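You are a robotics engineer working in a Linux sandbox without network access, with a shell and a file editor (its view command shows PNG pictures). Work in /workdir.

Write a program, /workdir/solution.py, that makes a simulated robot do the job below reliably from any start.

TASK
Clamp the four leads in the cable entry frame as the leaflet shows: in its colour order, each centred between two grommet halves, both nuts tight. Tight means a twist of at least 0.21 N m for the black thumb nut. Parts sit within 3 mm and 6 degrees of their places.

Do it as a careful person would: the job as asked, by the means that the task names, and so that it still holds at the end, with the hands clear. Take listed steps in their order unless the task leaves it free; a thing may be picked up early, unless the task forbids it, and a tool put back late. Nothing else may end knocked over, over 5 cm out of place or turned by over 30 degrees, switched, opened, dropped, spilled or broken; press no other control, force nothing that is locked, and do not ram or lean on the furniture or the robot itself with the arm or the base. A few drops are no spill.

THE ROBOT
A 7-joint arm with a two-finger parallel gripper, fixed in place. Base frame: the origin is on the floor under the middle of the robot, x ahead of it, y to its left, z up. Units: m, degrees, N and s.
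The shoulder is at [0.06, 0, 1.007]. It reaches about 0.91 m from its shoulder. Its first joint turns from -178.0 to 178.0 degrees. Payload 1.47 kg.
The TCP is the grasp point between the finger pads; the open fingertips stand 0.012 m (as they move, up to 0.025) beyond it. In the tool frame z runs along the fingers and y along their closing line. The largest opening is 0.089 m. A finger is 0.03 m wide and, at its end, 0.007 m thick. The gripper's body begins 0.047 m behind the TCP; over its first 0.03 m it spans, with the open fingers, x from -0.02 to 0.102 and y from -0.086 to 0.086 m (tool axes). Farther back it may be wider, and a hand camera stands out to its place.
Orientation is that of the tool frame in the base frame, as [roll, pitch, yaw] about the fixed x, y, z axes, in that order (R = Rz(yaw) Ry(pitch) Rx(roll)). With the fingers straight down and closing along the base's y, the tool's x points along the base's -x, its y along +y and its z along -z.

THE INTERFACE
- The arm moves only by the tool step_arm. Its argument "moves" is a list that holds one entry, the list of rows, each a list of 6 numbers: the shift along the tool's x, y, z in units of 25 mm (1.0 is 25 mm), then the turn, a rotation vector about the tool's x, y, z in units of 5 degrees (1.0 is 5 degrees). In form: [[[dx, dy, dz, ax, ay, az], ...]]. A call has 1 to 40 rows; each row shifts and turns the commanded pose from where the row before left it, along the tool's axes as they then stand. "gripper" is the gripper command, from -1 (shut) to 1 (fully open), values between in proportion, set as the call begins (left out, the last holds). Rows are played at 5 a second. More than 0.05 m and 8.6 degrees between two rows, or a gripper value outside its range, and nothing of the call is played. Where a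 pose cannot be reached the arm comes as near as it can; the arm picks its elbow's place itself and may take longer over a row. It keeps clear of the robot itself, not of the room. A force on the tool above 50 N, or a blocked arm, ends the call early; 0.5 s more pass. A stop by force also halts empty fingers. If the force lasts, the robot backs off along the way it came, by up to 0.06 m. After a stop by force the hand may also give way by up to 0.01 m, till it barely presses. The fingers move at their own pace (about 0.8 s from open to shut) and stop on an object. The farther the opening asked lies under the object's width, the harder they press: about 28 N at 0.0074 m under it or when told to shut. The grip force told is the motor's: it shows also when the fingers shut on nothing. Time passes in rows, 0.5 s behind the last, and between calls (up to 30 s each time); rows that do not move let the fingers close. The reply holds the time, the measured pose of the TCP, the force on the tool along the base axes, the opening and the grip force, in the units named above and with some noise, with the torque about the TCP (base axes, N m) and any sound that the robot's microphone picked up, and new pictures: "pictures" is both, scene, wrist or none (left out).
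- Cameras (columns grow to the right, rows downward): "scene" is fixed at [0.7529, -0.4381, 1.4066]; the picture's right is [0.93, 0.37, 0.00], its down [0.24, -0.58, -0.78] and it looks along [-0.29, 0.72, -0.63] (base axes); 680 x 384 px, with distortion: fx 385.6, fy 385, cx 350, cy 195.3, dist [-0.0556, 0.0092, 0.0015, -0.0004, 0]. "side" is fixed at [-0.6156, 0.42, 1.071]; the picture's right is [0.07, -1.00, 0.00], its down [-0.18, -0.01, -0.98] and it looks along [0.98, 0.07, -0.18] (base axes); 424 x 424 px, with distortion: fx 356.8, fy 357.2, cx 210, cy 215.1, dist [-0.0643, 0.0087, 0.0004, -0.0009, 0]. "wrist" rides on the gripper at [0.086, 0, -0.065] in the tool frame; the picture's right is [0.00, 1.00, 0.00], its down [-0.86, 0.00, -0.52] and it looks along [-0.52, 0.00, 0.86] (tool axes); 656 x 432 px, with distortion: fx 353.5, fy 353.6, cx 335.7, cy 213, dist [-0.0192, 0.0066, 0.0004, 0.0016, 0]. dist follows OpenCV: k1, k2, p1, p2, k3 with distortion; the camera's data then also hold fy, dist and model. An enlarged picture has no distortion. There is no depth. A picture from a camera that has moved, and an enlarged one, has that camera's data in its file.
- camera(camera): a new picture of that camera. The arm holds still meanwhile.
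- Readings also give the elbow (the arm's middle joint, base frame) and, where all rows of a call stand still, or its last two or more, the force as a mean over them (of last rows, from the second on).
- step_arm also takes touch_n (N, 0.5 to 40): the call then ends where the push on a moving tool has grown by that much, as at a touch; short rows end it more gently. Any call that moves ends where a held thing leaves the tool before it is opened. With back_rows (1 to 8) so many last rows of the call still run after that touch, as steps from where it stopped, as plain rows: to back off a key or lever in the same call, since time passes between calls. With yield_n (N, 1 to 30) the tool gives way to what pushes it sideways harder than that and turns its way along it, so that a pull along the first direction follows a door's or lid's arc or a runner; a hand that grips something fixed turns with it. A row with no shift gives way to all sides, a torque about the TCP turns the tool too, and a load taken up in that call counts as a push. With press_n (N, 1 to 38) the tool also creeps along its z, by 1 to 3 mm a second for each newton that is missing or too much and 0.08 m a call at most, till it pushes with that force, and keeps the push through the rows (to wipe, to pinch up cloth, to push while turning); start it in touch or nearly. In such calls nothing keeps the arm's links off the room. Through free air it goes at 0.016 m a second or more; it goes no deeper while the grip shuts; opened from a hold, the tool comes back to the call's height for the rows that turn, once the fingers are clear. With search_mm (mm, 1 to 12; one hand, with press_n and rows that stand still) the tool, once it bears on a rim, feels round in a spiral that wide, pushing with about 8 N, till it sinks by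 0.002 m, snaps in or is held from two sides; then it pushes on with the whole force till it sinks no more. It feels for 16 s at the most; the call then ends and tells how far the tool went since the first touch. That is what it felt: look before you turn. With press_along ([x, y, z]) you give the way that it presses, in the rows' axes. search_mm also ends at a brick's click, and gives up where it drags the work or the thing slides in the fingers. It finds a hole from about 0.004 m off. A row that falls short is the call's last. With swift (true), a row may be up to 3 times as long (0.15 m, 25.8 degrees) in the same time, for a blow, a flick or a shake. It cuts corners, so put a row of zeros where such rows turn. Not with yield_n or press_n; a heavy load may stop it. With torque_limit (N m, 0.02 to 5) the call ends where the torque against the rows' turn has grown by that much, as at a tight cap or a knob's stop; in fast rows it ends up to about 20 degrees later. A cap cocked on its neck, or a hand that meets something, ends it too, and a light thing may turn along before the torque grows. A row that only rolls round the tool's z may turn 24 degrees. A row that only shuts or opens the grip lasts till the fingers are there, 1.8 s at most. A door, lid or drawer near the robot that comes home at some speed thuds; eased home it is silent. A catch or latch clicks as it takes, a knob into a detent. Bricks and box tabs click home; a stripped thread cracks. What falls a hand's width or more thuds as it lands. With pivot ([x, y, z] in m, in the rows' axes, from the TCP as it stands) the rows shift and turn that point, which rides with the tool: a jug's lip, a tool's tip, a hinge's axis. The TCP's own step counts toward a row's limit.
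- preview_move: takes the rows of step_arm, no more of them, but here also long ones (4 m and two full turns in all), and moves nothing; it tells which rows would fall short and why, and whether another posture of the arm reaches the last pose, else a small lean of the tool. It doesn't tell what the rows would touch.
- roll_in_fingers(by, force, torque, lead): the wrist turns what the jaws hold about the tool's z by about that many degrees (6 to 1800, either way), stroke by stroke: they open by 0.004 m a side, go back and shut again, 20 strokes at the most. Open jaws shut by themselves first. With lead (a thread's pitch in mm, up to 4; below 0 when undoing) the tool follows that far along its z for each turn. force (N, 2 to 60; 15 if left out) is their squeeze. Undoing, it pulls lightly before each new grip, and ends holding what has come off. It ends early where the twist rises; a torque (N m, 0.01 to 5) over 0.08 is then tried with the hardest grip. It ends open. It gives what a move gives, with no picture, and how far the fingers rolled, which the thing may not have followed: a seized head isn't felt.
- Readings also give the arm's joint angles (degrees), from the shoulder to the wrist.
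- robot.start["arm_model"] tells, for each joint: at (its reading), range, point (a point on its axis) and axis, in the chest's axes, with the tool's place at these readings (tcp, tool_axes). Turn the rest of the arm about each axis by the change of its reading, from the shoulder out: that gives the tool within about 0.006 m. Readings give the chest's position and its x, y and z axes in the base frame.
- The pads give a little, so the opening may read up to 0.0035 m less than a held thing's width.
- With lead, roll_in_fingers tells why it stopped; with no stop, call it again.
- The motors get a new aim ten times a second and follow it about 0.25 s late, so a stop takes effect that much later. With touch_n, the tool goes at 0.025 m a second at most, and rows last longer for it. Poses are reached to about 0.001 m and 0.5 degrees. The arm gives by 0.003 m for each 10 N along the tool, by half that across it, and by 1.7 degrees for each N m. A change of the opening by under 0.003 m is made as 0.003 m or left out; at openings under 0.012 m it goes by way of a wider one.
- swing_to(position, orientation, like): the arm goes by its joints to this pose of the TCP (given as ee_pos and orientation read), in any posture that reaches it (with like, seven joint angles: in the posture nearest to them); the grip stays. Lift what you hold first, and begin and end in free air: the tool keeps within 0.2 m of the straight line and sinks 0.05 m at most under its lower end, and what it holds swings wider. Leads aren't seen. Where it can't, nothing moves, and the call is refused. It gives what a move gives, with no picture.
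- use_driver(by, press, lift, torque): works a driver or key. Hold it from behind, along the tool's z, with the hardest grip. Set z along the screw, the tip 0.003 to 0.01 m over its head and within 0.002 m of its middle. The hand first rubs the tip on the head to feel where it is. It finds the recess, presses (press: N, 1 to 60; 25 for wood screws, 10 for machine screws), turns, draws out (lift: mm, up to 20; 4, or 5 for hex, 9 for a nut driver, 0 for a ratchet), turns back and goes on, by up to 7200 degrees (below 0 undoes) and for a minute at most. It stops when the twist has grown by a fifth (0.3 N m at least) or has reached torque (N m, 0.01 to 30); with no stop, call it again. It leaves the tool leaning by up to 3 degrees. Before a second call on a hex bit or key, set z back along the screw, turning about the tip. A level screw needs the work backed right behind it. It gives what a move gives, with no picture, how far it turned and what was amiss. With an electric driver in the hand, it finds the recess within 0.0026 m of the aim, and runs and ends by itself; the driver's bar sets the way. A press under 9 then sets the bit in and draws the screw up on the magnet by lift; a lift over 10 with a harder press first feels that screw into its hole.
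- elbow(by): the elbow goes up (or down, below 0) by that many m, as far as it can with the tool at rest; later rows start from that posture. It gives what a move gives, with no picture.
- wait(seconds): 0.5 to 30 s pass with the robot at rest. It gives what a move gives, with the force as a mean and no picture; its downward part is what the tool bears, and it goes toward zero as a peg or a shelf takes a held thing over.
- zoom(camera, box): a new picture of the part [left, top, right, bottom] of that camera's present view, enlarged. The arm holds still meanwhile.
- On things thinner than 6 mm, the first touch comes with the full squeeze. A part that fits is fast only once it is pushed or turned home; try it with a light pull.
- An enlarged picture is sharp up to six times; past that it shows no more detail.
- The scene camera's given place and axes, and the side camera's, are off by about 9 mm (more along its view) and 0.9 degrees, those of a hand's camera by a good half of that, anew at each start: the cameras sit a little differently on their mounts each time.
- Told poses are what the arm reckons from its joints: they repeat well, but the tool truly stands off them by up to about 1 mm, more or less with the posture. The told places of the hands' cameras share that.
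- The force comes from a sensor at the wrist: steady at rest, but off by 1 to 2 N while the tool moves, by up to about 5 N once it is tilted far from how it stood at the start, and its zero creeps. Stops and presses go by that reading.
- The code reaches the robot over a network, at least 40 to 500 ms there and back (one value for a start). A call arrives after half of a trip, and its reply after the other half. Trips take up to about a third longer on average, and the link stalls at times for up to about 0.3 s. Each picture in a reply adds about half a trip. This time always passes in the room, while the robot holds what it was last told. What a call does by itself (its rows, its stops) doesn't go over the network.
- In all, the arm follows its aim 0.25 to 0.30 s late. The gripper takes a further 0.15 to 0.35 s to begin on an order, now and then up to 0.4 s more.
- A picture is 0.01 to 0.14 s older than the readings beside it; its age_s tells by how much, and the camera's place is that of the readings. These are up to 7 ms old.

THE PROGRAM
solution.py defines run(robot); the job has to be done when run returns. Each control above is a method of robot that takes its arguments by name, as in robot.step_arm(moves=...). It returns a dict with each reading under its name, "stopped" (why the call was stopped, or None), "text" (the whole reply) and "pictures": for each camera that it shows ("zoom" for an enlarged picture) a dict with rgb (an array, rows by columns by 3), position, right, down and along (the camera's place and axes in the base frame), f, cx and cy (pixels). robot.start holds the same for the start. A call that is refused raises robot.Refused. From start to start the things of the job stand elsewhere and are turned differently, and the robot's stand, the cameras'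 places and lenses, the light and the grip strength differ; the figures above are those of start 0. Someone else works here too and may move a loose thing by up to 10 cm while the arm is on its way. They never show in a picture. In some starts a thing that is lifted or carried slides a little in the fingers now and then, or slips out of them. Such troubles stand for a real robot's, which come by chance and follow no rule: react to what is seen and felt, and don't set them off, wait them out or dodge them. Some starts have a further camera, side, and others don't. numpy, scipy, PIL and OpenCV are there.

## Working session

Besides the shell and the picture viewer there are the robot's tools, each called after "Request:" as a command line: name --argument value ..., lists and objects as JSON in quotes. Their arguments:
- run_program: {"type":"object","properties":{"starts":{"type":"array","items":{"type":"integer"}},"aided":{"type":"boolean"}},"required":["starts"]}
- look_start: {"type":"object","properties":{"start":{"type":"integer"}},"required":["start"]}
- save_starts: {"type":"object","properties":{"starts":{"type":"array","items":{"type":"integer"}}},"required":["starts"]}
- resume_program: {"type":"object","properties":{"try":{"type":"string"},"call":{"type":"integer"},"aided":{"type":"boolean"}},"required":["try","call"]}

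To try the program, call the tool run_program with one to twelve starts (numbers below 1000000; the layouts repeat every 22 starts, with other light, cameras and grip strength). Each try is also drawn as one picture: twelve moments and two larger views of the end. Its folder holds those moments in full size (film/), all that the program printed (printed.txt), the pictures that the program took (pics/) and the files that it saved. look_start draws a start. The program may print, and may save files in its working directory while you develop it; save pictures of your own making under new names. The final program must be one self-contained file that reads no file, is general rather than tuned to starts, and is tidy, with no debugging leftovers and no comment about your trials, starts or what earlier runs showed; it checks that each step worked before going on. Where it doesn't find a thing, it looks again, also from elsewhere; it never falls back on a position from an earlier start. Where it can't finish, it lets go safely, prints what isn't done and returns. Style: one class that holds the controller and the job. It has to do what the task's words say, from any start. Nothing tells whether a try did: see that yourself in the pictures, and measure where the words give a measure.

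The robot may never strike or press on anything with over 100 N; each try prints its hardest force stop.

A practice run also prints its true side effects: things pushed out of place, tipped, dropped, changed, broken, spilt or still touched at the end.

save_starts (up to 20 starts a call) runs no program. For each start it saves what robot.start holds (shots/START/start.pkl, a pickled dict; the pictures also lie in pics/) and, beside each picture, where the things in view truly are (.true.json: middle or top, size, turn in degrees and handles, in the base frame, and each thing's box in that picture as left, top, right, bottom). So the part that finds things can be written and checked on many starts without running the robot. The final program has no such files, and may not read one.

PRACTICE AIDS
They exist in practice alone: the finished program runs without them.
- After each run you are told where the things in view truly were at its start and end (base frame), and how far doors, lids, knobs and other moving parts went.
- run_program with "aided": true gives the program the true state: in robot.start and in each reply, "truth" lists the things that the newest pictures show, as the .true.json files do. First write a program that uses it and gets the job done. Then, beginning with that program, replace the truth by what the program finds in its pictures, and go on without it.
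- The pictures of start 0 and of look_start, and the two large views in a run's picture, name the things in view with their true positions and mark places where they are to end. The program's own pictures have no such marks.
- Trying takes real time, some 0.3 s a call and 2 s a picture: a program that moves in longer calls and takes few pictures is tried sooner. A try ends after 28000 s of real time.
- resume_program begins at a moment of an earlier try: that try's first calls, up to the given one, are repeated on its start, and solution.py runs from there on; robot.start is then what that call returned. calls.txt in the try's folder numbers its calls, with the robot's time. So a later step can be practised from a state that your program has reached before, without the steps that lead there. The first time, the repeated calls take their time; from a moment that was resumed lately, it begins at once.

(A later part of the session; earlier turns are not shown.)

```bash
cd /workdir; sed -n 1,430p src/job.py
```

```text
# ---------------------------------------------------------------- the job

CRUISE = 110 * MM       # how high over the bench the hand and its load travel
HOVER = 30 * MM         # how far before its grip the hand takes a last look
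CENTRED = 1.1 * MM      # how far a lead may be off along its groove
NUT_TORQUE, THREAD_PITCH = 0.3, 1.25
TIGHTENINGS = 3         # one nut, the other, and the first once more
MOST_ATTEMPTS = 24
RINGS = ((0.45, 0.66), (0.48, 0.62), (0.44, 0.57))      # how far from the shoulder the bench is looked over
WHOLE_PICTURE = (0, 0, 656, 432)
FINER = (2, 1.5, 1, 0.7, 0.5, 0.4, 0.3, 0.2, 0.2, 0.15)
SEARCH_ORDER = (("lead",), ("bar",), ("tray",), ("rack",), ("half", "nut", "washer"))


class Job:
    """Drives the arm and clamps the leads. A step that does not work raises RuntimeError and is tried anew."""

    def __init__(self, robot):
        self.robot = robot
        self.chain = read_chain(robot.start)
        self.kinds = catalogue()
        self.things, self.steps, self.held = [], [], None
        self.reviewed, self.tightened = None, 0
        self.mount, self.lens, self.hue = CAMERA, None, None
        self.bench, self.facing, self.outline = self.chain.shoulder[2] - 0.25, 0.0, None
        self.read(robot.start)

    def the(self, name):
        return next((t for t in self.things if t.name == name), None)

    def loose(self, name):
        return [t for t in self.things if t.name == name and not t.seat]

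    def lying(self, but=None):
        """The things that are not in the hand."""
        return [t for t in self.things if t is not but and not (self.held and t is self.held.thing)]

    def bodies(self, but=None):
        return [body(t) for t in self.lying(but)]

    def strays(self):
        """The loose parts that lie near the frame and may hide some of it."""
        return nearby([body(t) for t in self.lying() if t.role in PARTS and not t.seat], *body(self.the("frame")), 0)

    def covered(self, thing):
        """Whether another part lies over the thing."""
        above = [body(t) for t in self.lying(but=thing) if t.role in PARTS and t.T[2, 3] > thing.T[2, 3] + 4 * MM]
        return any(clearance(thing.form, lifted(thing.T, by * MM), above) < -1.5 * MM for by in range(8, 60, 8))

    def forget(self, thing):
        self.things = [t for t in self.things if t is not thing]

    def load(self, T):
        """What the hand holds, with the tool at T."""
        if not self.held:
            return []
        form = self.held.thing.form
        if self.held.thing.role == "half":
            form = squeezed(form, self.held.hold.pose[:3, 1], min(1, (self.gap + 0.2 * MM) / self.held.hold.width))
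        return [(form, T @ self.held.pose)]

    def middle(self):
        return self.chain.shoulder + spin(Z, self.facing) @ (0.5 * X)

    # ------------------------------------------------------------ moving

    def read(self, reply):
        self.tool = pose(reply["ee_pos"], Rotation.from_euler("xyz", reply["orientation"], degrees=True).as_matrix())
        self.gap, self.squeeze = reply["finger_gap"], reply["gripper_force"]
        self.joints = np.array(reply["joint angles"])
        if self.held and (self.squeeze < 2 or self.gap < self.held.hold.width - 6 * MM):
            thing, self.held = self.held.thing, None
            self.forget(thing)
            raise RuntimeError(f"the {thing.name} has slipped out of the fingers")
        if self.held and "left the tool" in (reply["stopped"] or ""):
            raise RuntimeError(reply["stopped"])
        return reply["stopped"]

    def step(self, path, rests=0, **options):
        """Plays the poses and then some rows at rest; tells why the arm was stopped, if it was."""
        shifts = [offset(LEVEL, inverse(a) @ b) for a, b in zip([self.tool, *path], path)]
        rows = [np.r_[d[:3] / 0.025, np.degrees(d[3:]) / 5].tolist() for d in shifts] + [[0.0] * 6] * rests
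        return self.read(self.robot.step_arm(moves=[rows], **options))

    def glide(self, T, pace, rests=0, **options):
        """Goes straight to T in rows of this length."""
        length, turn = apart(self.tool, T)
        count = int(np.clip(np.ceil(max(length / pace, turn / 3)), 1, 36))
        d = offset(self.tool, T)
        return self.step([nudged(self.tool, d * (i + 1) / count) for i in range(count)], rests, **options)

    @staticmethod
    def expect(stopped):
        if stopped:
            raise RuntimeError(stopped)

    def move(self, T, rests=0):
        """Goes straight to T, where nothing should be met."""
        self.expect(self.glide(T, 10 * MM, rests, touch_n=12))

    def settle(self, T):
        self.move(T, 3)
        for _ in range(3):
            miss = offset(self.tool, T)
            if np.linalg.norm(miss[:2]) < 0.2 * MM:
                break
            self.move(nudged(self.tool, 0.7 * miss), 3)

    def grip(self, gap):
        return self.step([], 1, gripper=float(np.clip(2 * gap / OPEN - 1, -1, 1)))

    def free(self, joints, margin):
        """Whether the arm, the hand and its load keep clear of everything in this posture."""
        T = forward(self.chain, joints)[0]
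        own = [(jaws(self.gap), T), (wrist_shape(), T), *self.load(T)]
        floor = lowest(own) - margin
        tall = [(form, U) for form, U in self.bodies() if carry(U, form.corners)[:, 2].max() > floor]
        return (floor > self.bench and arm_clearance(self.chain, joints, tall) > margin
                and all(clearance(*part, tall) > margin for part in own))

    def inward(self, T, by):
        return pose(by * unit((self.chain.shoulder - T[:3, 3]) * (1, 1, 0))) @ T

    def raised(self, T, height=CRUISE):
        """The reachable pose nearest over T in which the hand and its load are this high over the bench."""
        T = lifted(T, max(0, self.bench + height - lowest([(jaws(self.gap), T), (wrist_shape(), T), *self.load(T)])))
        for pull in (0, 10, 20, 35, 50, 80, -30, -60):
            if posture(self.chain, self.inward(T, pull * MM)) is not None:
                return self.inward(T, pull * MM)
        raise RuntimeError("no way over the place")

    def rise(self):
        if lowest([(jaws(self.gap), self.tool), *self.load(self.tool)]) < self.bench + CRUISE - 5 * MM:
            self.expect(self.glide(self.raised(self.tool), 15 * MM))

    def travel(self, T):
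        """Takes the hand through the free air over the things to the pose over T."""
        self.rise()
        goal = self.raised(T)
        first, last = lifted(self.inward(self.tool, 0.12), 0.05), lifted(self.inward(goal, 0.12), 0.05)
        for route in ([goal], [last, goal], [first, goal], [first, last, goal]):
            postures = [posture(self.chain, stop) for stop in route]
            if all(q is not None for q in postures) and all(
                    self.free(q, 8 * MM) for a, b in zip([self.joints, *postures], postures)
                    for q in np.linspace(a, b, 3 + int(np.abs(b - a).max() / 8))[1:]):
                break
        else:
            raise RuntimeError("no free way to the place")
        for stop, joints in zip(route, postures):
            self.swing(stop, joints)

    def carry_to(self, T):
        """Takes the hand to just over T: straight there if the way is free, else high over the things."""
        d = offset(self.tool, backed(T, HOVER))
        postures = [posture(self.chain, nudged(self.tool, share * d)) for share in np.linspace(0, 1, 25)]
        if (all(q is not None and self.free(q, 6 * MM) for q in postures)
                and np.abs(np.diff([self.joints, *postures], axis=0)).max() < 10):
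            self.move(backed(T, HOVER))
        else:
            self.travel(T)

    def swing(self, T, joints, splits=2):
        """Goes by the joints to a posture, in shorter legs if need be, or else to any posture with the tool at T."""
        goal = dict(position=T[:3, 3].tolist(),
                    orientation=Rotation.from_matrix(T[:3, :3]).as_euler("xyz", degrees=True).tolist())
        try:
            reply = self.robot.swing_to(**goal, like=joints.tolist())
        except self.robot.Refused:
            halfway = (self.joints + joints) / 2
            if splits and np.abs(joints - halfway).max() > 15:
                self.swing(forward(self.chain, halfway)[0], halfway, splits - 1)
                return self.swing(T, joints, splits - 1)
            reply = self.robot.swing_to(**goal)
        self.expect(self.read(reply))

    # ------------------------------------------------------------ looking

    def zoom(self, box):
        self.step([], 1)
        picture = self.robot.zoom(camera="wrist", box=[int(round(side)) for side in box])["pictures"]["zoom"]
        view = make_view(picture, self.tool[:3, 3], self.mount, self.gap)
        return view if self.hue is None else add_tints(view, self.hue)

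    def picture(self, points, margin):
        """An enlarged picture of the points and a margin round them."""
        whole = Record(pose=self.tool @ self.mount, **self.lens)
        size = np.array(WHOLE_PICTURE[2:])
        pixels = np.clip(project(whole, np.vstack([points + margin * s * a for a in (X, Y) for s in SIDES])), 0, size)
        half = size / 2 * np.clip((np.ptp(pixels, axis=0) / size).max(), 0.2, 1)
        middle = np.clip((pixels.min(0) + pixels.max(0)) / 2, half, size - half)
        return self.zoom(np.r_[middle - half, middle + half])

    def frame_picture(self, *bodies):
        """An enlarged picture of the bodies with the frame under them, down to its foot."""
        points = np.vstack([carry(T, form.corners) for form, T in bodies])
        return self.picture(np.vstack([points, np.c_[points[:, :2], np.full(len(points), self.bench)]]), 28 * MM)

    def camera_at(self, eye, tilt):
        """The tool's pose with the camera at this place, turned away from the robot, and the fingers tilted outward."""
        axes = fingers_down(heading(eye - self.chain.shoulder)) @ spin(Y, tilt)
        return pose(eye - axes @ CAMERA[:3, 3], axes)

    def look_at(self, points, margin, sideways, inward):
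        """A picture of the points from about the direction that leans this many degrees from straight above."""
        point = points.mean(0)
        radial = spin(Z, heading(point - self.chain.shoulder))
        least = max(0.26, 1.3 * (np.linalg.norm(points - point, axis=1).max() + margin))
        for more, farther in itertools.product(sorted(range(48, -61, -12), key=abs), (0, 0.07, 0.15)):
            direction = radial @ spin(X, sideways) @ spin(Y, -inward - more) @ Z
            eye = point + (least + farther) * direction
            slant = np.degrees(np.arctan2(direction @ unit((self.chain.shoulder - eye) * (1, 1, 0)), direction[2]))
            T = self.camera_at(eye, 24 + slant)
            joints = posture(self.chain, T)
            if (joints is not None and lowest([(jaws(self.gap), T), *self.load(T)]) > self.bench + CRUISE
                    and self.free(joints, 15 * MM)):
                self.travel(T)
                return self.picture(points, margin)
        raise RuntimeError("no view of the place")

    def look_twice(self, points, margin, attempt=0):
        """Two pictures of the points from either side of their length, from other directions at each attempt."""
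        spans = (points - points.mean(0)) @ spin(Z, heading(points.mean(0) - self.chain.shoulder))[:, :2]
        choices = sorted(((0, 22), (19, 15), (-19, 15)), key=lambda way: np.std(spans @ way) * (1.4 if way[0] else 1))
        inward, sideways = choices[attempt % 3]
        views = [self.look_at(points, margin, s * sideways, s * inward) for s in SIDES]
        for view in views:
            view.covers += self.load(view.tool)
        return views

    def overhead(self, radius, turn):
        """A pose high over the bench with the camera looking straight down, or a little inward near the robot."""
        eye = self.chain.shoulder + spin(Z, self.facing + turn) @ (radius, 0, 0.165)
        return self.camera_at(eye, min(31, 31 + 190 * (radius - 0.52)))

    def sweep(self, radius, turns):
        """Pictures from high over the bench, along an arc round the shoulder."""
        views = []
        for turn in turns:
            with contextlib.suppress(self.robot.Refused):
                self.travel(self.overhead(radius, turn))
                views.append(self.zoom(WHOLE_PICTURE))
                views[-1].covers += self.load(views[-1].tool)
        if not views:
            raise RuntimeError("no way over the bench")
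        return views

    def face_bench(self):
        """Finds the camera's true place on the hand, and the bench, at which the room's camera is roughly aimed."""
        scene = self.robot.start["pictures"]["scene"]
        eye, along = np.array(scene["position"]), np.array(scene["along"])
        self.facing = self.facing or heading(eye + along * (self.bench - eye[2]) / along[2] - self.chain.shoulder)
        views, fingers = [], []
        for turn in (20, 0, -20):
            views += self.sweep(0.58, [turn])
            fingers += [self.zoom((15, 225, 330, 432)), self.zoom((341, 225, 656, 432))]
        self.mount, quality = calibrate(fingers)
        self.lens, self.hue = dict(f=views[0].f, centre=views[0].centre), bench_hue([view.rgb for view in views])
        self.see_bench([add_tints(view, self.hue) for view in views])
        if quality < 0.5:
            raise RuntimeError("the fingers do not show clearly")

    def see_bench(self, views):
        """Notes the bench's outline and the direction to its middle."""
        self.outline = bench_outline(views, self.bench, self.middle())
        moments = cv2.moments(self.outline - np.float32(self.chain.shoulder[:2]))
        self.facing = heading((moments["m10"], moments["m01"]))

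    def prepare(self, attempt):
        """Finds the bench, all the things and the leaflet's order."""
        self.things = []
        self.grip(OPEN)
        self.face_bench()
        near, far = RINGS[attempt % 3]
        views = self.sweep(near, (-50, -17, 17, 50)) + self.sweep(far, (55, 33, 11, -11, -33, -55))
        self.bench = bench_level(views, self.middle(), self.bench + np.arange(-0.12, 0.12, 0.005)) - 4 * MM
        self.see_bench(views)
        self.take_in(views, self.outline, (("leaflet",), ("frame",)))
        frame = self.the("frame")
        if not frame or not self.the("leaflet"):
            raise RuntimeError("the frame or the leaflet is not to be seen")
        close = self.look_twice(carry(frame.T, frame.form.corners), 15 * MM)
        frame.T = fit(close, *body(frame), (5, 5, 5, 0.05, 0.05, 3), (3, 2, *FINER))
        self.bench = frame.T[2, 3]
        self.take_in(views, self.outline, SEARCH_ORDER)
        self.read_leaflet()

    def take_in(self, views, area, groups, anyhow=False):
        """Adds the missing things that the views show, one group of roles after the other."""
        hints = [(seat.name, lifted(self.the("frame").T @ seat.pose, share * seat.entry))
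                 for seat in self.unfilled()[:1] for share in (0, 0.5, 1)]
        for roles in groups:
            kinds = [sort for sort in self.kinds.values() if sort.role in roles and missing(self.things, sort)]
            self.things += search(views, kinds, self.lying(), self.bench, area, anyhow, hints)

    def read_leaflet(self):
        leaflet = self.the("leaflet")
        panel = carry(leaflet.T @ turned(X, LEAFLET_LEAN), np.c_[patch((67, 200), (9, 96), 200), np.zeros(4)] * MM)
        for sideways, inward in ((0, 35), (20, 30), (-20, 30), (0, 20)):
            view = self.look_at(panel, 15 * MM, sideways, inward)
            order = colour_order(view, fit([view], *body(leaflet), (4, 4, 1, 0.2, 0.05, 1), (3, 2, 1.5, 1, 0.7, 0.5)))
            leads = [self.find(colour + " lead")[0] for colour in order or ()]
            if leads:
                self.steps = seats([(lead.name, "blue half" if lead.form.high[0] > 9 * MM else "black half")
                                    for lead in leads])
                return
        raise RuntimeError("the leaflet cannot be read")

    def survey(self, attempt):
        """Looks over the whole bench, from other places at each attempt, and finds all the loose things anew."""
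        turns = np.linspace(-58, 58, 6 + attempt % 2)
        near, far = RINGS[(attempt + 1) % 3]
        views = self.sweep(near, turns[::2]) + self.sweep(far, turns[::-1])
        self.find_frame(views)
        self.things = [t for t in self.things
                       if t.seat or t.role in ("frame", "leaflet") or self.held and t is self.held.thing]
        self.take_in(views, self.outline, SEARCH_ORDER)
        self.take_in(views, self.outline, SEARCH_ORDER, anyhow=True)

    def find(self, name):
        """The loose things of this name, looked for if need be."""
        for attempt in range(3):
            if not self.loose(name):
                self.survey(attempt)
        if not self.loose(name):
            raise RuntimeError(f"no {name} is to be seen")
        return self.loose(name)

    def look_around(self, place, attempt):
        """Looks for what has gone missing near a place."""
        middle = np.r_[place[:2], self.bench + 20 * MM]
        views = self.look_twice(middle[None], 0.2, attempt)
        self.take_in(views, circle(0.19, middle)[:, :2], SEARCH_ORDER, anyhow=True)

    def refit(self, views, thing, doubt=0):
        """Corrects a thing's pose by the views and tells whether they show it.

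        A fit with a grade below `doubt` is set against all the other ways that the thing may lie."""
        covers = covering(self.lying(but=thing), thing.name)
        frame = self.the("frame").T
        poses = [frame @ seated(thing, seat, frame) for seat in self.unfilled()
                 if seat.name == thing.name and sits(thing, seat, frame, 3)]
        poses += [thing.T, pose(thing.T[:3, 3], levelled(thing.T[:3, :3]))]
        seen = best_fit(views, thing.kind, [(thing.form, T) for T in poses], covers)
        if seen.grade < doubt:
            seen = tumbled_fit(views, seen, covers, self.bench)
        if sure(seen):
            thing.T = seen.T
        return sure(seen)

    def inspect(self, thing, attempt):
        """Looks closely at a thing and its neighbours, and at the frame if that is among them."""
        views = self.look_twice(carry(thing.T, thing.form.corners), 35 * MM, attempt)
        for other in self.lying(but=thing):
            if not other.seat and clearance(*body(thing), [body(other)], 30 * MM) < 30 * MM:
                if other.role == "frame":
                    self.see_frame(views)
                elif other.role != "leaflet":
                    self.refit(views, other)
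        if not self.refit(views, thing, 1.4 if abs(thing.T[2, 2]) > 0.95 else 1.7):
            self.forget(thing)
            self.look_around(thing.T[:3, 3], attempt + 1)
            raise RuntimeError(f"the {thing.name} is not where it was")

    def see_frame(self, views):
        """Corrects the frame's pose by close views."""
        frame, covers = self.the("frame"), self.strays()
        level = pose((*frame.T[:2, 3], self.bench), spin(Z, heading(frame.T[:3, 0])))
        fits = []
        for shift in (None, 0, 8, -8, 16, -16):
            T = level if shift is None else fit(views, frame.form, level @ pose(shift * MM * X),
                                                (6, 6, 0.02, 0.01, 0.01, 3), (6, 5, 4, 3, 2), covers)
            T = fit(views, frame.form, T, (3, 3, 1, 0.05, 0.05, 2), FINER, covers)
            fits.append((support(views, frame.form, T, covers)[1] - 0.02 * abs(T[2, 3] - self.bench) / MM, T))
            quality, T = max(fits, key=lambda result: result[0])
            if shift is not None and quality > 0.45:
                break
        if quality < 0.33:
            raise RuntimeError("the frame is not where it was")
        self.set_frame(T)

    def find_frame(self, views):
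        """Finds the frame in wide views, wherever it has got to."""
        frame = self.the("frame")
        found = search(views, [frame.kind], [], self.bench, circle(0.15, frame.T[:3, 3])[:, :2])
        seen = max([best_fit(views, frame.kind, [body(frame)], self.strays()), *found], key=lambda t: t.grade)
        if not sure(seen):
            raise RuntimeError("the frame is not to be seen")
        self.set_frame(lined_up("frame", frame.T, seen.T))

    def set_frame(self, T):
        """Notes the frame's pose, and with it that of all the parts on it."""
        frame = self.the("frame")
        frame.T, frame.form.riders = T, [(t.form, t.on_frame) for t in self.things if t.seat]
        for thing in self.things:
            if thing.seat:
                thing.T = T @ thing.on_frame

    def see_load(self, view):
        """Corrects how the held thing sits in the hand, where it may have slid."""
        (form, T), = self.load(view.tool)
        axes, fits = view.tool[:3, :3], []
        for x, z in ((0, 0), (0, 4), (4, 0), (-4, 0), (0, 8)):
            U = fit([view], form, pose(axes @ (x, 0, z) * MM) @ T, (3, 0.5, 3, 1, 5, 1), (2, *FINER), axes=axes)
            fits.append((np.mean(support([view], form, U, blur=0.2)) - 0.003 * np.hypot(x, z), U))
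        quality, T = max(fits, key=lambda result: result[0])
        if quality < 0.36:
            raise RuntimeError(f"the {self.held.thing.name} has shifted in the hand")
        self.held.pose = inverse(view.tool) @ T

    # ------------------------------------------------------------ planning

    def room(self, T, width, opening, bodies):
        """How much room the jaws have at T while they move between two gaps; None where the hand cannot be."""
        if (lowest([(jaws(width), T)]) < self.bench + MM or lowest([(wrist_shape(), T)]) < self.bench + 8 * MM
                or any(clearance(jaws(gap), T, bodies, MM) < MM for gap in {opening, width, (width + opening) / 2})):
            return None
        joints = posture(self.chain, T)
        if (joints is None or clearance(wrist_shape(), T, bodies) < 8 * MM
                or arm_clearance(self.chain, joints, bodies) < 10 * MM
                or any(clearance(jaws(opening), backed(T, by * MM), bodies, MM) < MM for by in (14, 28))):
            return None
        spare = clearance(jaws(opening), lifted(T, 4 * MM), bodies, 5 * MM)
        return Record(cost=0.03 * abs(joints[6]) + 3 * (5 - spare / MM) + max(0, 50 - joints[3]))

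    def pick_ways(self, thing, choices):
        """Those of the holds by which the thing can be gripped where it lies, roughly the best first."""
        others = self.bodies(but=thing)
        for hold in sorted(choices, key=lambda hold: hold.cost):
```

```bash
cd /workdir; sed -n 431,860p src/job.py
```

```text
            T = lifted(thing.T @ hold.pose, 2.5 * MM * hold.pinch)
            for extra, cost in ((12 * MM, 0), (7 * MM, 10)):
                room = self.room(T, hold.width, hold.width + extra, others)
                if room:
                    yield Record(hold=hold, opening=hold.width + extra, cost=hold.cost + room.cost + cost)
                    break

    def ending(self, thing, grip, width, targets, lift):
        """The best of the target poses at which a thing can be let go with the tool at `grip` on it, or None."""
        others = self.bodies(but=thing)
        ends = [(target, lifted(target @ grip, lift)) for target in targets]
        for target, T in sorted(ends, key=lambda end: -end[1][:3, 0] @ (end[1][:3, 3] - self.chain.shoulder)):
            room = self.room(T, width, width + 6 * MM, others)
            if room:
                return Record(target=target, cost=room.cost)
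        return None

    def plan(self, thing, choices, targets, lift):
        """The best of the holds to take the thing to one of the target poses with, or None."""
        best = None
        for way in () if self.covered(thing) else self.pick_ways(thing, choices):
            if best and way.hold.cost > best.cost - 12:
                break
            end = self.ending(thing, way.hold.pose, way.hold.width, targets, max(lift, 2.5 * MM * way.hold.pinch))
            if end and (not best or way.cost + end.cost < best.cost):
                best = Record(hold=way.hold, opening=way.opening, cost=way.cost + end.cost, target=end.target)
        return best

    def free_places(self, thing, attitudes):
        """For a few free spots of the bench, the poses in which the thing can lie there, turned from these axes."""
        others = self.bodies(but=thing)
        spots = np.array([self.chain.shoulder + spin(Z, self.facing + turn) @ (radius * X)
                          for radius in (0.38, 0.44, 0.5, 0.56, 0.62) for turn in range(-48, 49, 6)])
        spots[:, 2] = self.bench + 5 * MM
        space = np.min([distance(carry(inverse(T), spots), form.solids) for form, T in others]
                       + [[cv2.pointPolygonTest(self.outline, spot[:2], True) - 30 * MM for spot in spots]], axis=0)
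        worth = np.minimum(space, 0.11) - 0.05 * np.linalg.norm(spots - thing.T[:3, 3], axis=1)
        for spot in spots[np.argsort(-worth)[:4]]:
            poses = [pose(spot, spin(Z, yaw) @ R) for R in attitudes for yaw in range(0, 360, 30)]
            poses = [lifted(T, self.bench - lowest([(thing.form, T)])) for T in poses]
            yield [T for T in poses if clearance(thing.form, T, others, 25 * MM) > 20 * MM]

    def drags(self, thing):
        """The shifts that take a thing along the ground to a more open place, the best first."""
        others, start = self.bodies(but=thing), lifted(thing.T, 1.5 * MM)

        def openness(shift):
            place = thing.T[:3, 3] + shift
            column = place + np.outer(np.arange(12, 100, 15) * MM, Z)
            space = np.min([distance(carry(inverse(T), column), form.solids) for form, T in others], axis=0)
            edge = cv2.pointPolygonTest(self.outline, place[:2], True)
            too_far = max(0, np.linalg.norm((place - self.chain.shoulder)[:2]) - 0.62)
            return np.minimum(space, 50 * MM).mean() + min(edge, 50 * MM) - 0.3 * too_far

        touch = min(0, clearance(thing.form, start, others)) - 0.5 * MM
        shifts = [spin(Z, yaw) @ X * length * MM for yaw in range(0, 360, 20) for length in (20, 40)]
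        return sorted((s for s in shifts if openness(s) > openness(0) + 2 * MM and all(
            clearance(thing.form, pose(share * s) @ start, others) > touch for share in (0.25, 0.5, 0.75, 1))),
            key=openness, reverse=True)

    # ------------------------------------------------------------ handling

    def pick(self, thing, way):
        self.take_hold(thing, way)
        self.move(backed(self.tool, HOVER))

    def take_hold(self, thing, way):
        hold = way.hold
        self.grip(way.opening)
        self.travel(backed(thing.T @ hold.pose, HOVER))
        self.move(backed(thing.T @ hold.pose, HOVER))
        view = self.picture(carry(thing.T, thing.form.corners), 12 * MM)
        covers = nearby(covering(self.lying(but=thing), thing.name), *body(thing))
        spread = (3, 3, 0.02, 0.02, 0.02, 2) if thing.role in ("lead", "bar") else (3, 3, 0.5, 1, 1, 3)
        T = fit([view], *body(thing), spread, FINER, covers)
        if grade([view], thing.kind, thing.form, T, covers) < 0.9:
            raise RuntimeError(f"the {thing.name} is not where it was")
        thing.T = lined_up(thing.role, thing.T, T)
        grasp = thing.T @ hold.pose
        self.move(backed(grasp, 14 * MM), 2)
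        if hold.pinch:
            self.pinch(grasp, thing.T[:3, 3], way.opening)
        else:
            self.glide(grasp, 3 * MM, 2, touch_n=5)
            if apart(self.tool, grasp)[0] > 3.5 * MM:
                raise RuntimeError(f"the fingers met something beside the {thing.name}")
            self.grip(0)
        if not -4.5 * MM < self.gap - hold.width < 2.5 * MM:
            raise RuntimeError(f"the {thing.name} is not well in the hand")
        short = carry(inverse(grasp), self.tool[:3, 3]) * (1, 0, 1)
        self.held = Record(thing=thing, hold=hold, pose=inverse(hold.pose @ pose(short)))

    def pinch(self, grasp, middle, opening):
        """Takes a washer that lies flat with the very ends of the pads.

        Its rim has high spots that would spring out, so it is tried lightly and turned till the jaws shut far enough."""
        for _ in range(10):
            self.glide(backed(grasp, 2.5 * MM), 5 * MM, touch_n=12)
            self.step([], 6, press_n=5)
            if apart(self.tool, grasp)[0] > 3.5 * MM:
                break
            if not self.grip(20.3 * MM) and self.gap < 20.3 * MM:
                self.grip(17.3 * MM)
                if 18.6 * MM < self.gap < 19.7 * MM and self.squeeze > 5:
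                    return
            turn = 22.5 - np.degrees(np.arccos(np.clip(self.gap / (21 * MM), 0.95, 0.995)))
            self.glide(lifted(pose(middle) @ turned(Z, turn) @ pose(-middle) @ self.tool, 2.5 * MM), 5 * MM, touch_n=12)
            self.grip(opening)
        raise RuntimeError("the washer cannot be pinched")

    def release(self):
        """Lets go and backs off."""
        self.held.thing.T = self.tool @ self.held.pose
        width, self.held = self.held.hold.width, None
        self.grip(width + 6 * MM)
        self.move(backed(self.tool, HOVER))

    def put_down(self, target):
        """Lays the held thing down at the target pose."""
        thing, T = self.held.thing, target @ inverse(self.held.pose)
        self.carry_to(T)
        self.glide(lifted(T, 12 * MM), 10 * MM, 2, touch_n=8)
        self.glide(lifted(T, max(0, self.bench + MM - lowest([(jaws(self.gap), T)]))), 2 * MM, touch_n=4)
        self.release()
        thing.T = pose(thing.T[:3, 3], levelled(thing.T[:3, :3]))
        thing.T = lifted(thing.T, lowest([(thing.form, target)]) - lowest([body(thing)]))

    def put_away(self):
        """Lays the held thing on a free spot of the bench."""
        thing, grip = self.held.thing, inverse(self.held.pose)
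        attitude = (self.tool @ self.held.pose)[:3, :3]
        for R in (levelled(attitude), attitude):
            for targets in self.free_places(thing, [R]):
                end = self.ending(thing, grip, self.held.hold.width, targets, 8 * MM)
                if end:
                    return self.put_down(end.target)
        raise RuntimeError(f"no room to put the {thing.name} down")

    def shift(self, thing, choices, targets):
        """Takes a thing by one of the holds to one of the target poses; tells whether there was a way to."""
        way = self.plan(thing, choices, targets, 3 * MM)
        if way:
            self.pick(thing, way)
            self.put_down(way.target)
        return bool(way)

    def lay_aside(self, thing, attitudes):
        """Moves a thing to a free spot and leaves it there with one of these axes; tells whether there was a way to."""
        turning = angle(attitudes[0][2], thing.T[2, :3]) > 30
        choices = list(holds(thing, (1, 0, -1) if turning else (1,)))
        return any(self.pick_ways(thing, choices)) and any(self.shift(thing, choices, targets)
                                                           for targets in self.free_places(thing, attitudes))

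    def perch(self, washer):
        """Moves a washer that can only be pinched onto a rib of the tray, for a deeper grip; tells whether it could."""
        tray = self.the("tray")
        parts = [body(t) for t in self.lying(but=washer) if t.role in PARTS]
        places = [tray.T @ pose(np.multiply((x, 35, RIB_TOP + 1.25), MM)) for x in RIBS if tray]
        return any(clearance(washer.form, T, parts) > 15 * MM and self.shift(washer, holds(washer), alike("washer", T))
                   for T in sorted(places, key=lambda T: apart(T, washer.T)[0]))

    def drag(self, thing):
        """Draws a thing that cannot be gripped where it lies into the open, with a fingertip on top of it."""
        others, shifts = self.bodies(but=thing), self.drags(thing)
        ways = ((gap, T, shift) for group in (shifts[:3], shifts[3:15]) if group
                for gap, T in fingerings(thing) if self.room(T, gap, gap, others)
                for shift in group if all(self.room(pose(share * shift) @ T, gap, gap, others) for share in (1, 0.6, 0.3)))
        gap, T, shift = next(ways, (0, None, None))
        if T is None:
            raise RuntimeError(f"no way to take the {thing.name}")
        pressing = dict(press_n=6, press_along=(-T[2, :3]).tolist())
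        self.grip(gap)
        self.travel(backed(T, HOVER))
        self.settle(backed(T, HOVER))
        self.glide(backed(T, 2 * MM), 4 * MM, touch_n=6)
        self.step([], 6, **pressing)
        self.glide(pose(shift) @ self.tool, 3 * MM, **pressing)
        thing.T = pose(shift) @ thing.T
        self.move(backed(self.tool, HOVER))

    def lay_ready(self, thing, seat):
        """Helps a thing that cannot be fitted from where it lies: turns it, moves it or a neighbour away, or drags it."""
        near = [t for t in self.lying(but=thing)
                if t.role in PARTS and not t.seat and clearance(*body(thing), [body(t)]) < 15 * MM]
        if not (any(self.lay_aside(thing, attitudes) for attitudes in turnings(thing, seat))
                or any(self.lay_aside(t, [levelled(t.T[:3, :3])]) for t in near)):
            self.drag(thing)

    def insert(self, seat):
        """Takes the held thing to its seat and lets go there."""
        thing, frame = self.held.thing, self.the("frame")
        end = self.ending(thing, inverse(self.held.pose), self.held.hold.width, alike(thing.role, frame.T @ seat.pose),
                          seat.lift + 3 * MM)
        if not end:
            raise RuntimeError(f"the {thing.name} cannot be fitted as it is held")
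        target = inverse(frame.T) @ end.target

        def over(height, aside=(0, 0)):
            T = frame.T @ pose(np.r_[aside, 0] * MM) @ target
            return lifted(lined_up(thing.role, self.tool @ self.held.pose, T) @ inverse(self.held.pose), height)

        def look():
            view = self.frame_picture(*self.load(self.tool), (thing.form, frame.T @ target))
            self.see_load(view)
            view.covers += self.load(view.tool)
            self.see_frame([view])

        peek = (0, 35 * (thing.role == "bar") * np.sign(carry(inverse(frame.T), self.chain.shoulder)[1]))
        self.travel(lifted(frame.T @ pose(np.r_[peek, 0] * MM) @ target @ inverse(self.held.pose), seat.entry + 20 * MM))
        look()
        for asides in ([(0, 0)] * 2, [(0, 0), (0, 0), (0.5, 0), (-0.5, 0)], [(0, 0), (0, 0.6), (0, -0.6)],
                       [(1, 0), (-1, 0), (0, 1.1), (0, -1.1)]):
            self.move(over(seat.entry + 6 * MM, peek))
            look()
            if any(peek):
                self.move(over(seat.entry + 6 * MM))
            for aside in asides:
                self.settle(over(min(self.height_over(seat), seat.entry) + 1.5 * MM, aside))
                self.glide(lifted(self.tool, seat.lift - seat.press - self.height_over(seat)), 2 * MM, touch_n=seat.touch)
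                if self.height_over(seat) < seat.lift + 2.5 * MM:
                    self.release()
                    thing.T = lifted(lined_up(thing.role, thing.T, frame.T @ target), seat.lift * (thing.role == "nut"))
                    return
            self.move(over(seat.entry + 6 * MM))
        raise RuntimeError(f"the {thing.name} does not go in")

    def height_over(self, seat):
        """How high the held thing is over its seat."""
        return (self.tool @ self.held.pose)[2, 3] - (self.the("frame").T @ seat.pose)[2, 3]

    def over_nut(self, nut):
        """The pose in which to roll a nut: upright, or with the least lean that brings it within reach."""
        place = carry(self.the("frame").T, (*nut.seat.pose[:2, 3], nut.on_frame[2, 3]))
        for lean in np.arange(0, 8, 0.5):
            axes = fingers_down(heading(place - self.chain.shoulder)) @ spin(Y, lean)
            T = pose(place - (fingertip(0.03) - 3.5 * MM) * axes[:, 2], axes)
            if posture(self.chain, lifted(T, HOVER)) is not None:
                return T
        raise RuntimeError("the nut is out of reach")

    def tighten(self, nut):
        """Rolls a nut down its stud till it is tight."""
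        frame, seat = self.the("frame"), nut.seat
        self.grip(0.042)
        self.travel(lifted(self.over_nut(nut), HOVER))
        self.move(lifted(self.over_nut(nut), HOVER))
        self.see_frame([self.frame_picture(body(nut))])
        self.settle(lifted(self.over_nut(nut), 12 * MM))
        self.move(self.over_nut(nut), 2)
        for _ in range(8):
            stopped = self.read(self.robot.roll_in_fingers(by=1800, force=20, torque=NUT_TORQUE, lead=THREAD_PITCH))
            if stopped:
                break
        self.move(lifted(self.tool, HOVER))
        self.seat(nut, None)
        nut.T = frame.T @ seat.pose
        self.inspect(nut, 0)
        self.accept(nut)
        if "torque asked for" not in (stopped or "") or nut.on_frame[2, 3] > seat.pose[2, 3] + 2 * MM:
            raise RuntimeError("the nut is not tight")

    # ------------------------------------------------------------ the steps

    def seat(self, thing, seat):
        """Notes that a thing sits at this seat, which then tells its pose, or at none."""
        frame = self.the("frame").T
        thing.seat = seat
        if seat:
            thing.on_frame = seated(thing, seat, frame)
        self.set_frame(frame)

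    def choose(self, seat):
        """The loose part for a seat: first one that lies on the frame, then one that is the right way up."""
        frame = self.the("frame")
        return min(self.find(seat.name), key=lambda t: (clearance(*body(t), [body(frame)]) > 15 * MM,
                                                        -round(t.T[2, 2] * seat.pose[2, 2]), apart(t.T, frame.T)[0]))

    def fill_seat(self, seat, attempt):
        """Takes one step towards having a part at this seat, which counts once it has been seen there."""
        frame = self.the("frame")
        thing = self.choose(seat)
        self.inspect(thing, attempt)
        if self.accept(thing):
            return
        above = [t for t in self.fitted(*PARTS) if rests_on(t.seat, seat)]
        if above:
            top = max(above, key=lambda t: t.T[2, 3])
            self.seat(top, None)
            return self.lay_ready(top, seat)
        way = self.plan(thing, [hold for hold in holds(thing) if hold.fits], alike(thing.role, frame.T @ seat.pose), seat.lift)
        if not way:
            return self.lay_ready(thing, seat)
        if way.hold.pinch and attempt < 8 and self.perch(thing):
            return
        self.pick(thing, way)
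        self.insert(seat)
        self.confirm(thing)

    def centre(self, lead):
        """Slides a fitted lead along its groove to the middle."""
        shift = self.the("frame").T[:3, 1] * -lead.on_frame[1, 3]
        way = next(self.pick_ways(lead, [hold for hold in holds(lead) if hold.fits]), None)
        if not way:
            raise RuntimeError(f"no way to centre the {lead.name}")
        self.take_hold(lead, way)
        self.seat(lead, None)
        self.settle(pose(shift) @ self.tool)
        self.release()
        self.confirm(lead)

    def confirm(self, thing):
        """Looks whether the thing that has just been let go is at its seat."""
        view = self.frame_picture(body(thing))
        self.see_frame([view])
        if self.refit([view], thing):
            self.accept(thing)

    def accept(self, thing):
        """Notes that a thing is fitted, if it lies at an empty seat of its kind."""
        for seat in self.unfilled():
            if seat.name == thing.name and sits(thing, seat, self.the("frame").T):
                self.seat(thing, seat)
        return thing.seat is not None

    def unfilled(self):
        return [seat for seat in self.steps if not any(t.seat is seat for t in self.things)]

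    def misplaced(self, parts, slack, attempt=0):
        """Looks over the frame and gives, one by one, those of these fitted parts that are not seen at their seats."""
        frame = self.the("frame")
        views = self.look_twice(carry(frame.T, frame.form.corners), 70 * MM, attempt)
        self.find_frame(views)
        for thing in parts:
            if self.refit(views, thing) and sits(thing, thing.seat, frame.T, slack):
                self.seat(thing, thing.seat)
            else:
                yield thing

    def fitted(self, *roles):
        return [t for t in self.things if t.seat and t.role in roles]

    def review(self, attempt):
        """Finds the frame and the leads again and, while the bar is not on, takes back what has been disturbed."""
        parts = self.fitted("lead") + [t for t in self.fitted("half") if attempt > 2 and not self.covered(t)]
        for thing in self.misplaced(parts, 1.2, attempt):
            self.seat(thing, thing.seat if self.fitted("bar") else None)

    def recover(self, attempt):
        """Gets the hand empty and clear after a step went wrong, and looks at how things lie now."""
        place = self.tool[:3, 3]
        self.get_clear()
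        if not self.held:
            self.grip(OPEN)
            if self.lost():
                self.look_around(place, attempt)
            if self.lost() or attempt % 4 == 3:
                self.survey(attempt)
        self.review(attempt)
        if self.held:
            self.put_away()

    def lost(self):
        """Whether there is a part whose place is not known."""
        return any(missing(self.things, sort) for sort in self.kinds.values() if sort.role in PARTS)

    def get_clear(self):
        """Frees the hand, unless it still holds something, and raises it."""
        with contextlib.suppress(RuntimeError):
            self.step([], 3)
        if not self.held:
            self.grip(max(self.gap + 6 * MM, 20 * MM))
        if lowest([(jaws(self.gap), self.tool), *self.load(self.tool)]) < self.bench + CRUISE - HOVER:
            self.glide(backed(self.tool, HOVER), 5 * MM, touch_n=25)
        self.rise()

    def advance(self, attempt):
        """Takes the next step of the job."""
        seats_left = self.unfilled()
        crept = [t for t in self.fitted("lead") if off_centre(t) > CENTRED * (1 + attempt / 5)]
        if not self.steps:
            self.prepare(attempt)
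        elif crept and not self.tightened:
            self.centre(crept[0])
        elif (not seats_left or seats_left[0].name == "bar") and self.reviewed != len(seats_left):
            self.review(attempt)
            self.reviewed = len(seats_left)
        elif seats_left:
            self.fill_seat(seats_left[0], attempt)
        else:
            self.tighten(self.fitted("nut")[self.tightened % 2])
            self.tightened += 1

    def progress(self):
        return bool(self.steps) + len(self.steps) - len(self.unfilled()) + self.tightened

    def work(self):
        """Goes through the steps till the job is done or a step has failed too often."""
        best, attempt, trouble = 0, 0, None
        while self.tightened < TIGHTENINGS and attempt < MOST_ATTEMPTS:
            try:
                if self.steps and (trouble or attempt % 5 == 4):
                    self.recover(attempt)
                trouble = None
                self.advance(attempt)
            except (RuntimeError, self.robot.Refused) as error:
                trouble = error
            best, attempt = (self.progress(), 0) if self.progress() > best else (best, attempt + 1)
        self.finish(trouble)

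    def finish(self, trouble):
        """Leaves the hand empty and clear, and prints what is not done."""
        undone = [f"the {seat.name} at {seat.pose[0, 3] / MM:.0f} mm is not fitted" for seat in self.unfilled()]
        if self.tightened < TIGHTENINGS:
            undone.append(f"the nuts are not tight ({trouble or 'too many tries'})")
        try:
            self.get_clear()
            if self.held:
                self.put_away()
            if not undone:
                undone = [f"the {t.name} is not seen in its place" for t in self.misplaced(self.fitted("lead"), 1.2)]
                undone += [f"the {t.name} is off centre" for t in self.fitted("lead") if off_centre(t) > 3 * MM]
            self.rise()
        except (RuntimeError, self.robot.Refused) as error:
            undone.append(str(error))
        print("Not done: " + "; ".join(undone) if undone else "Done.")
```

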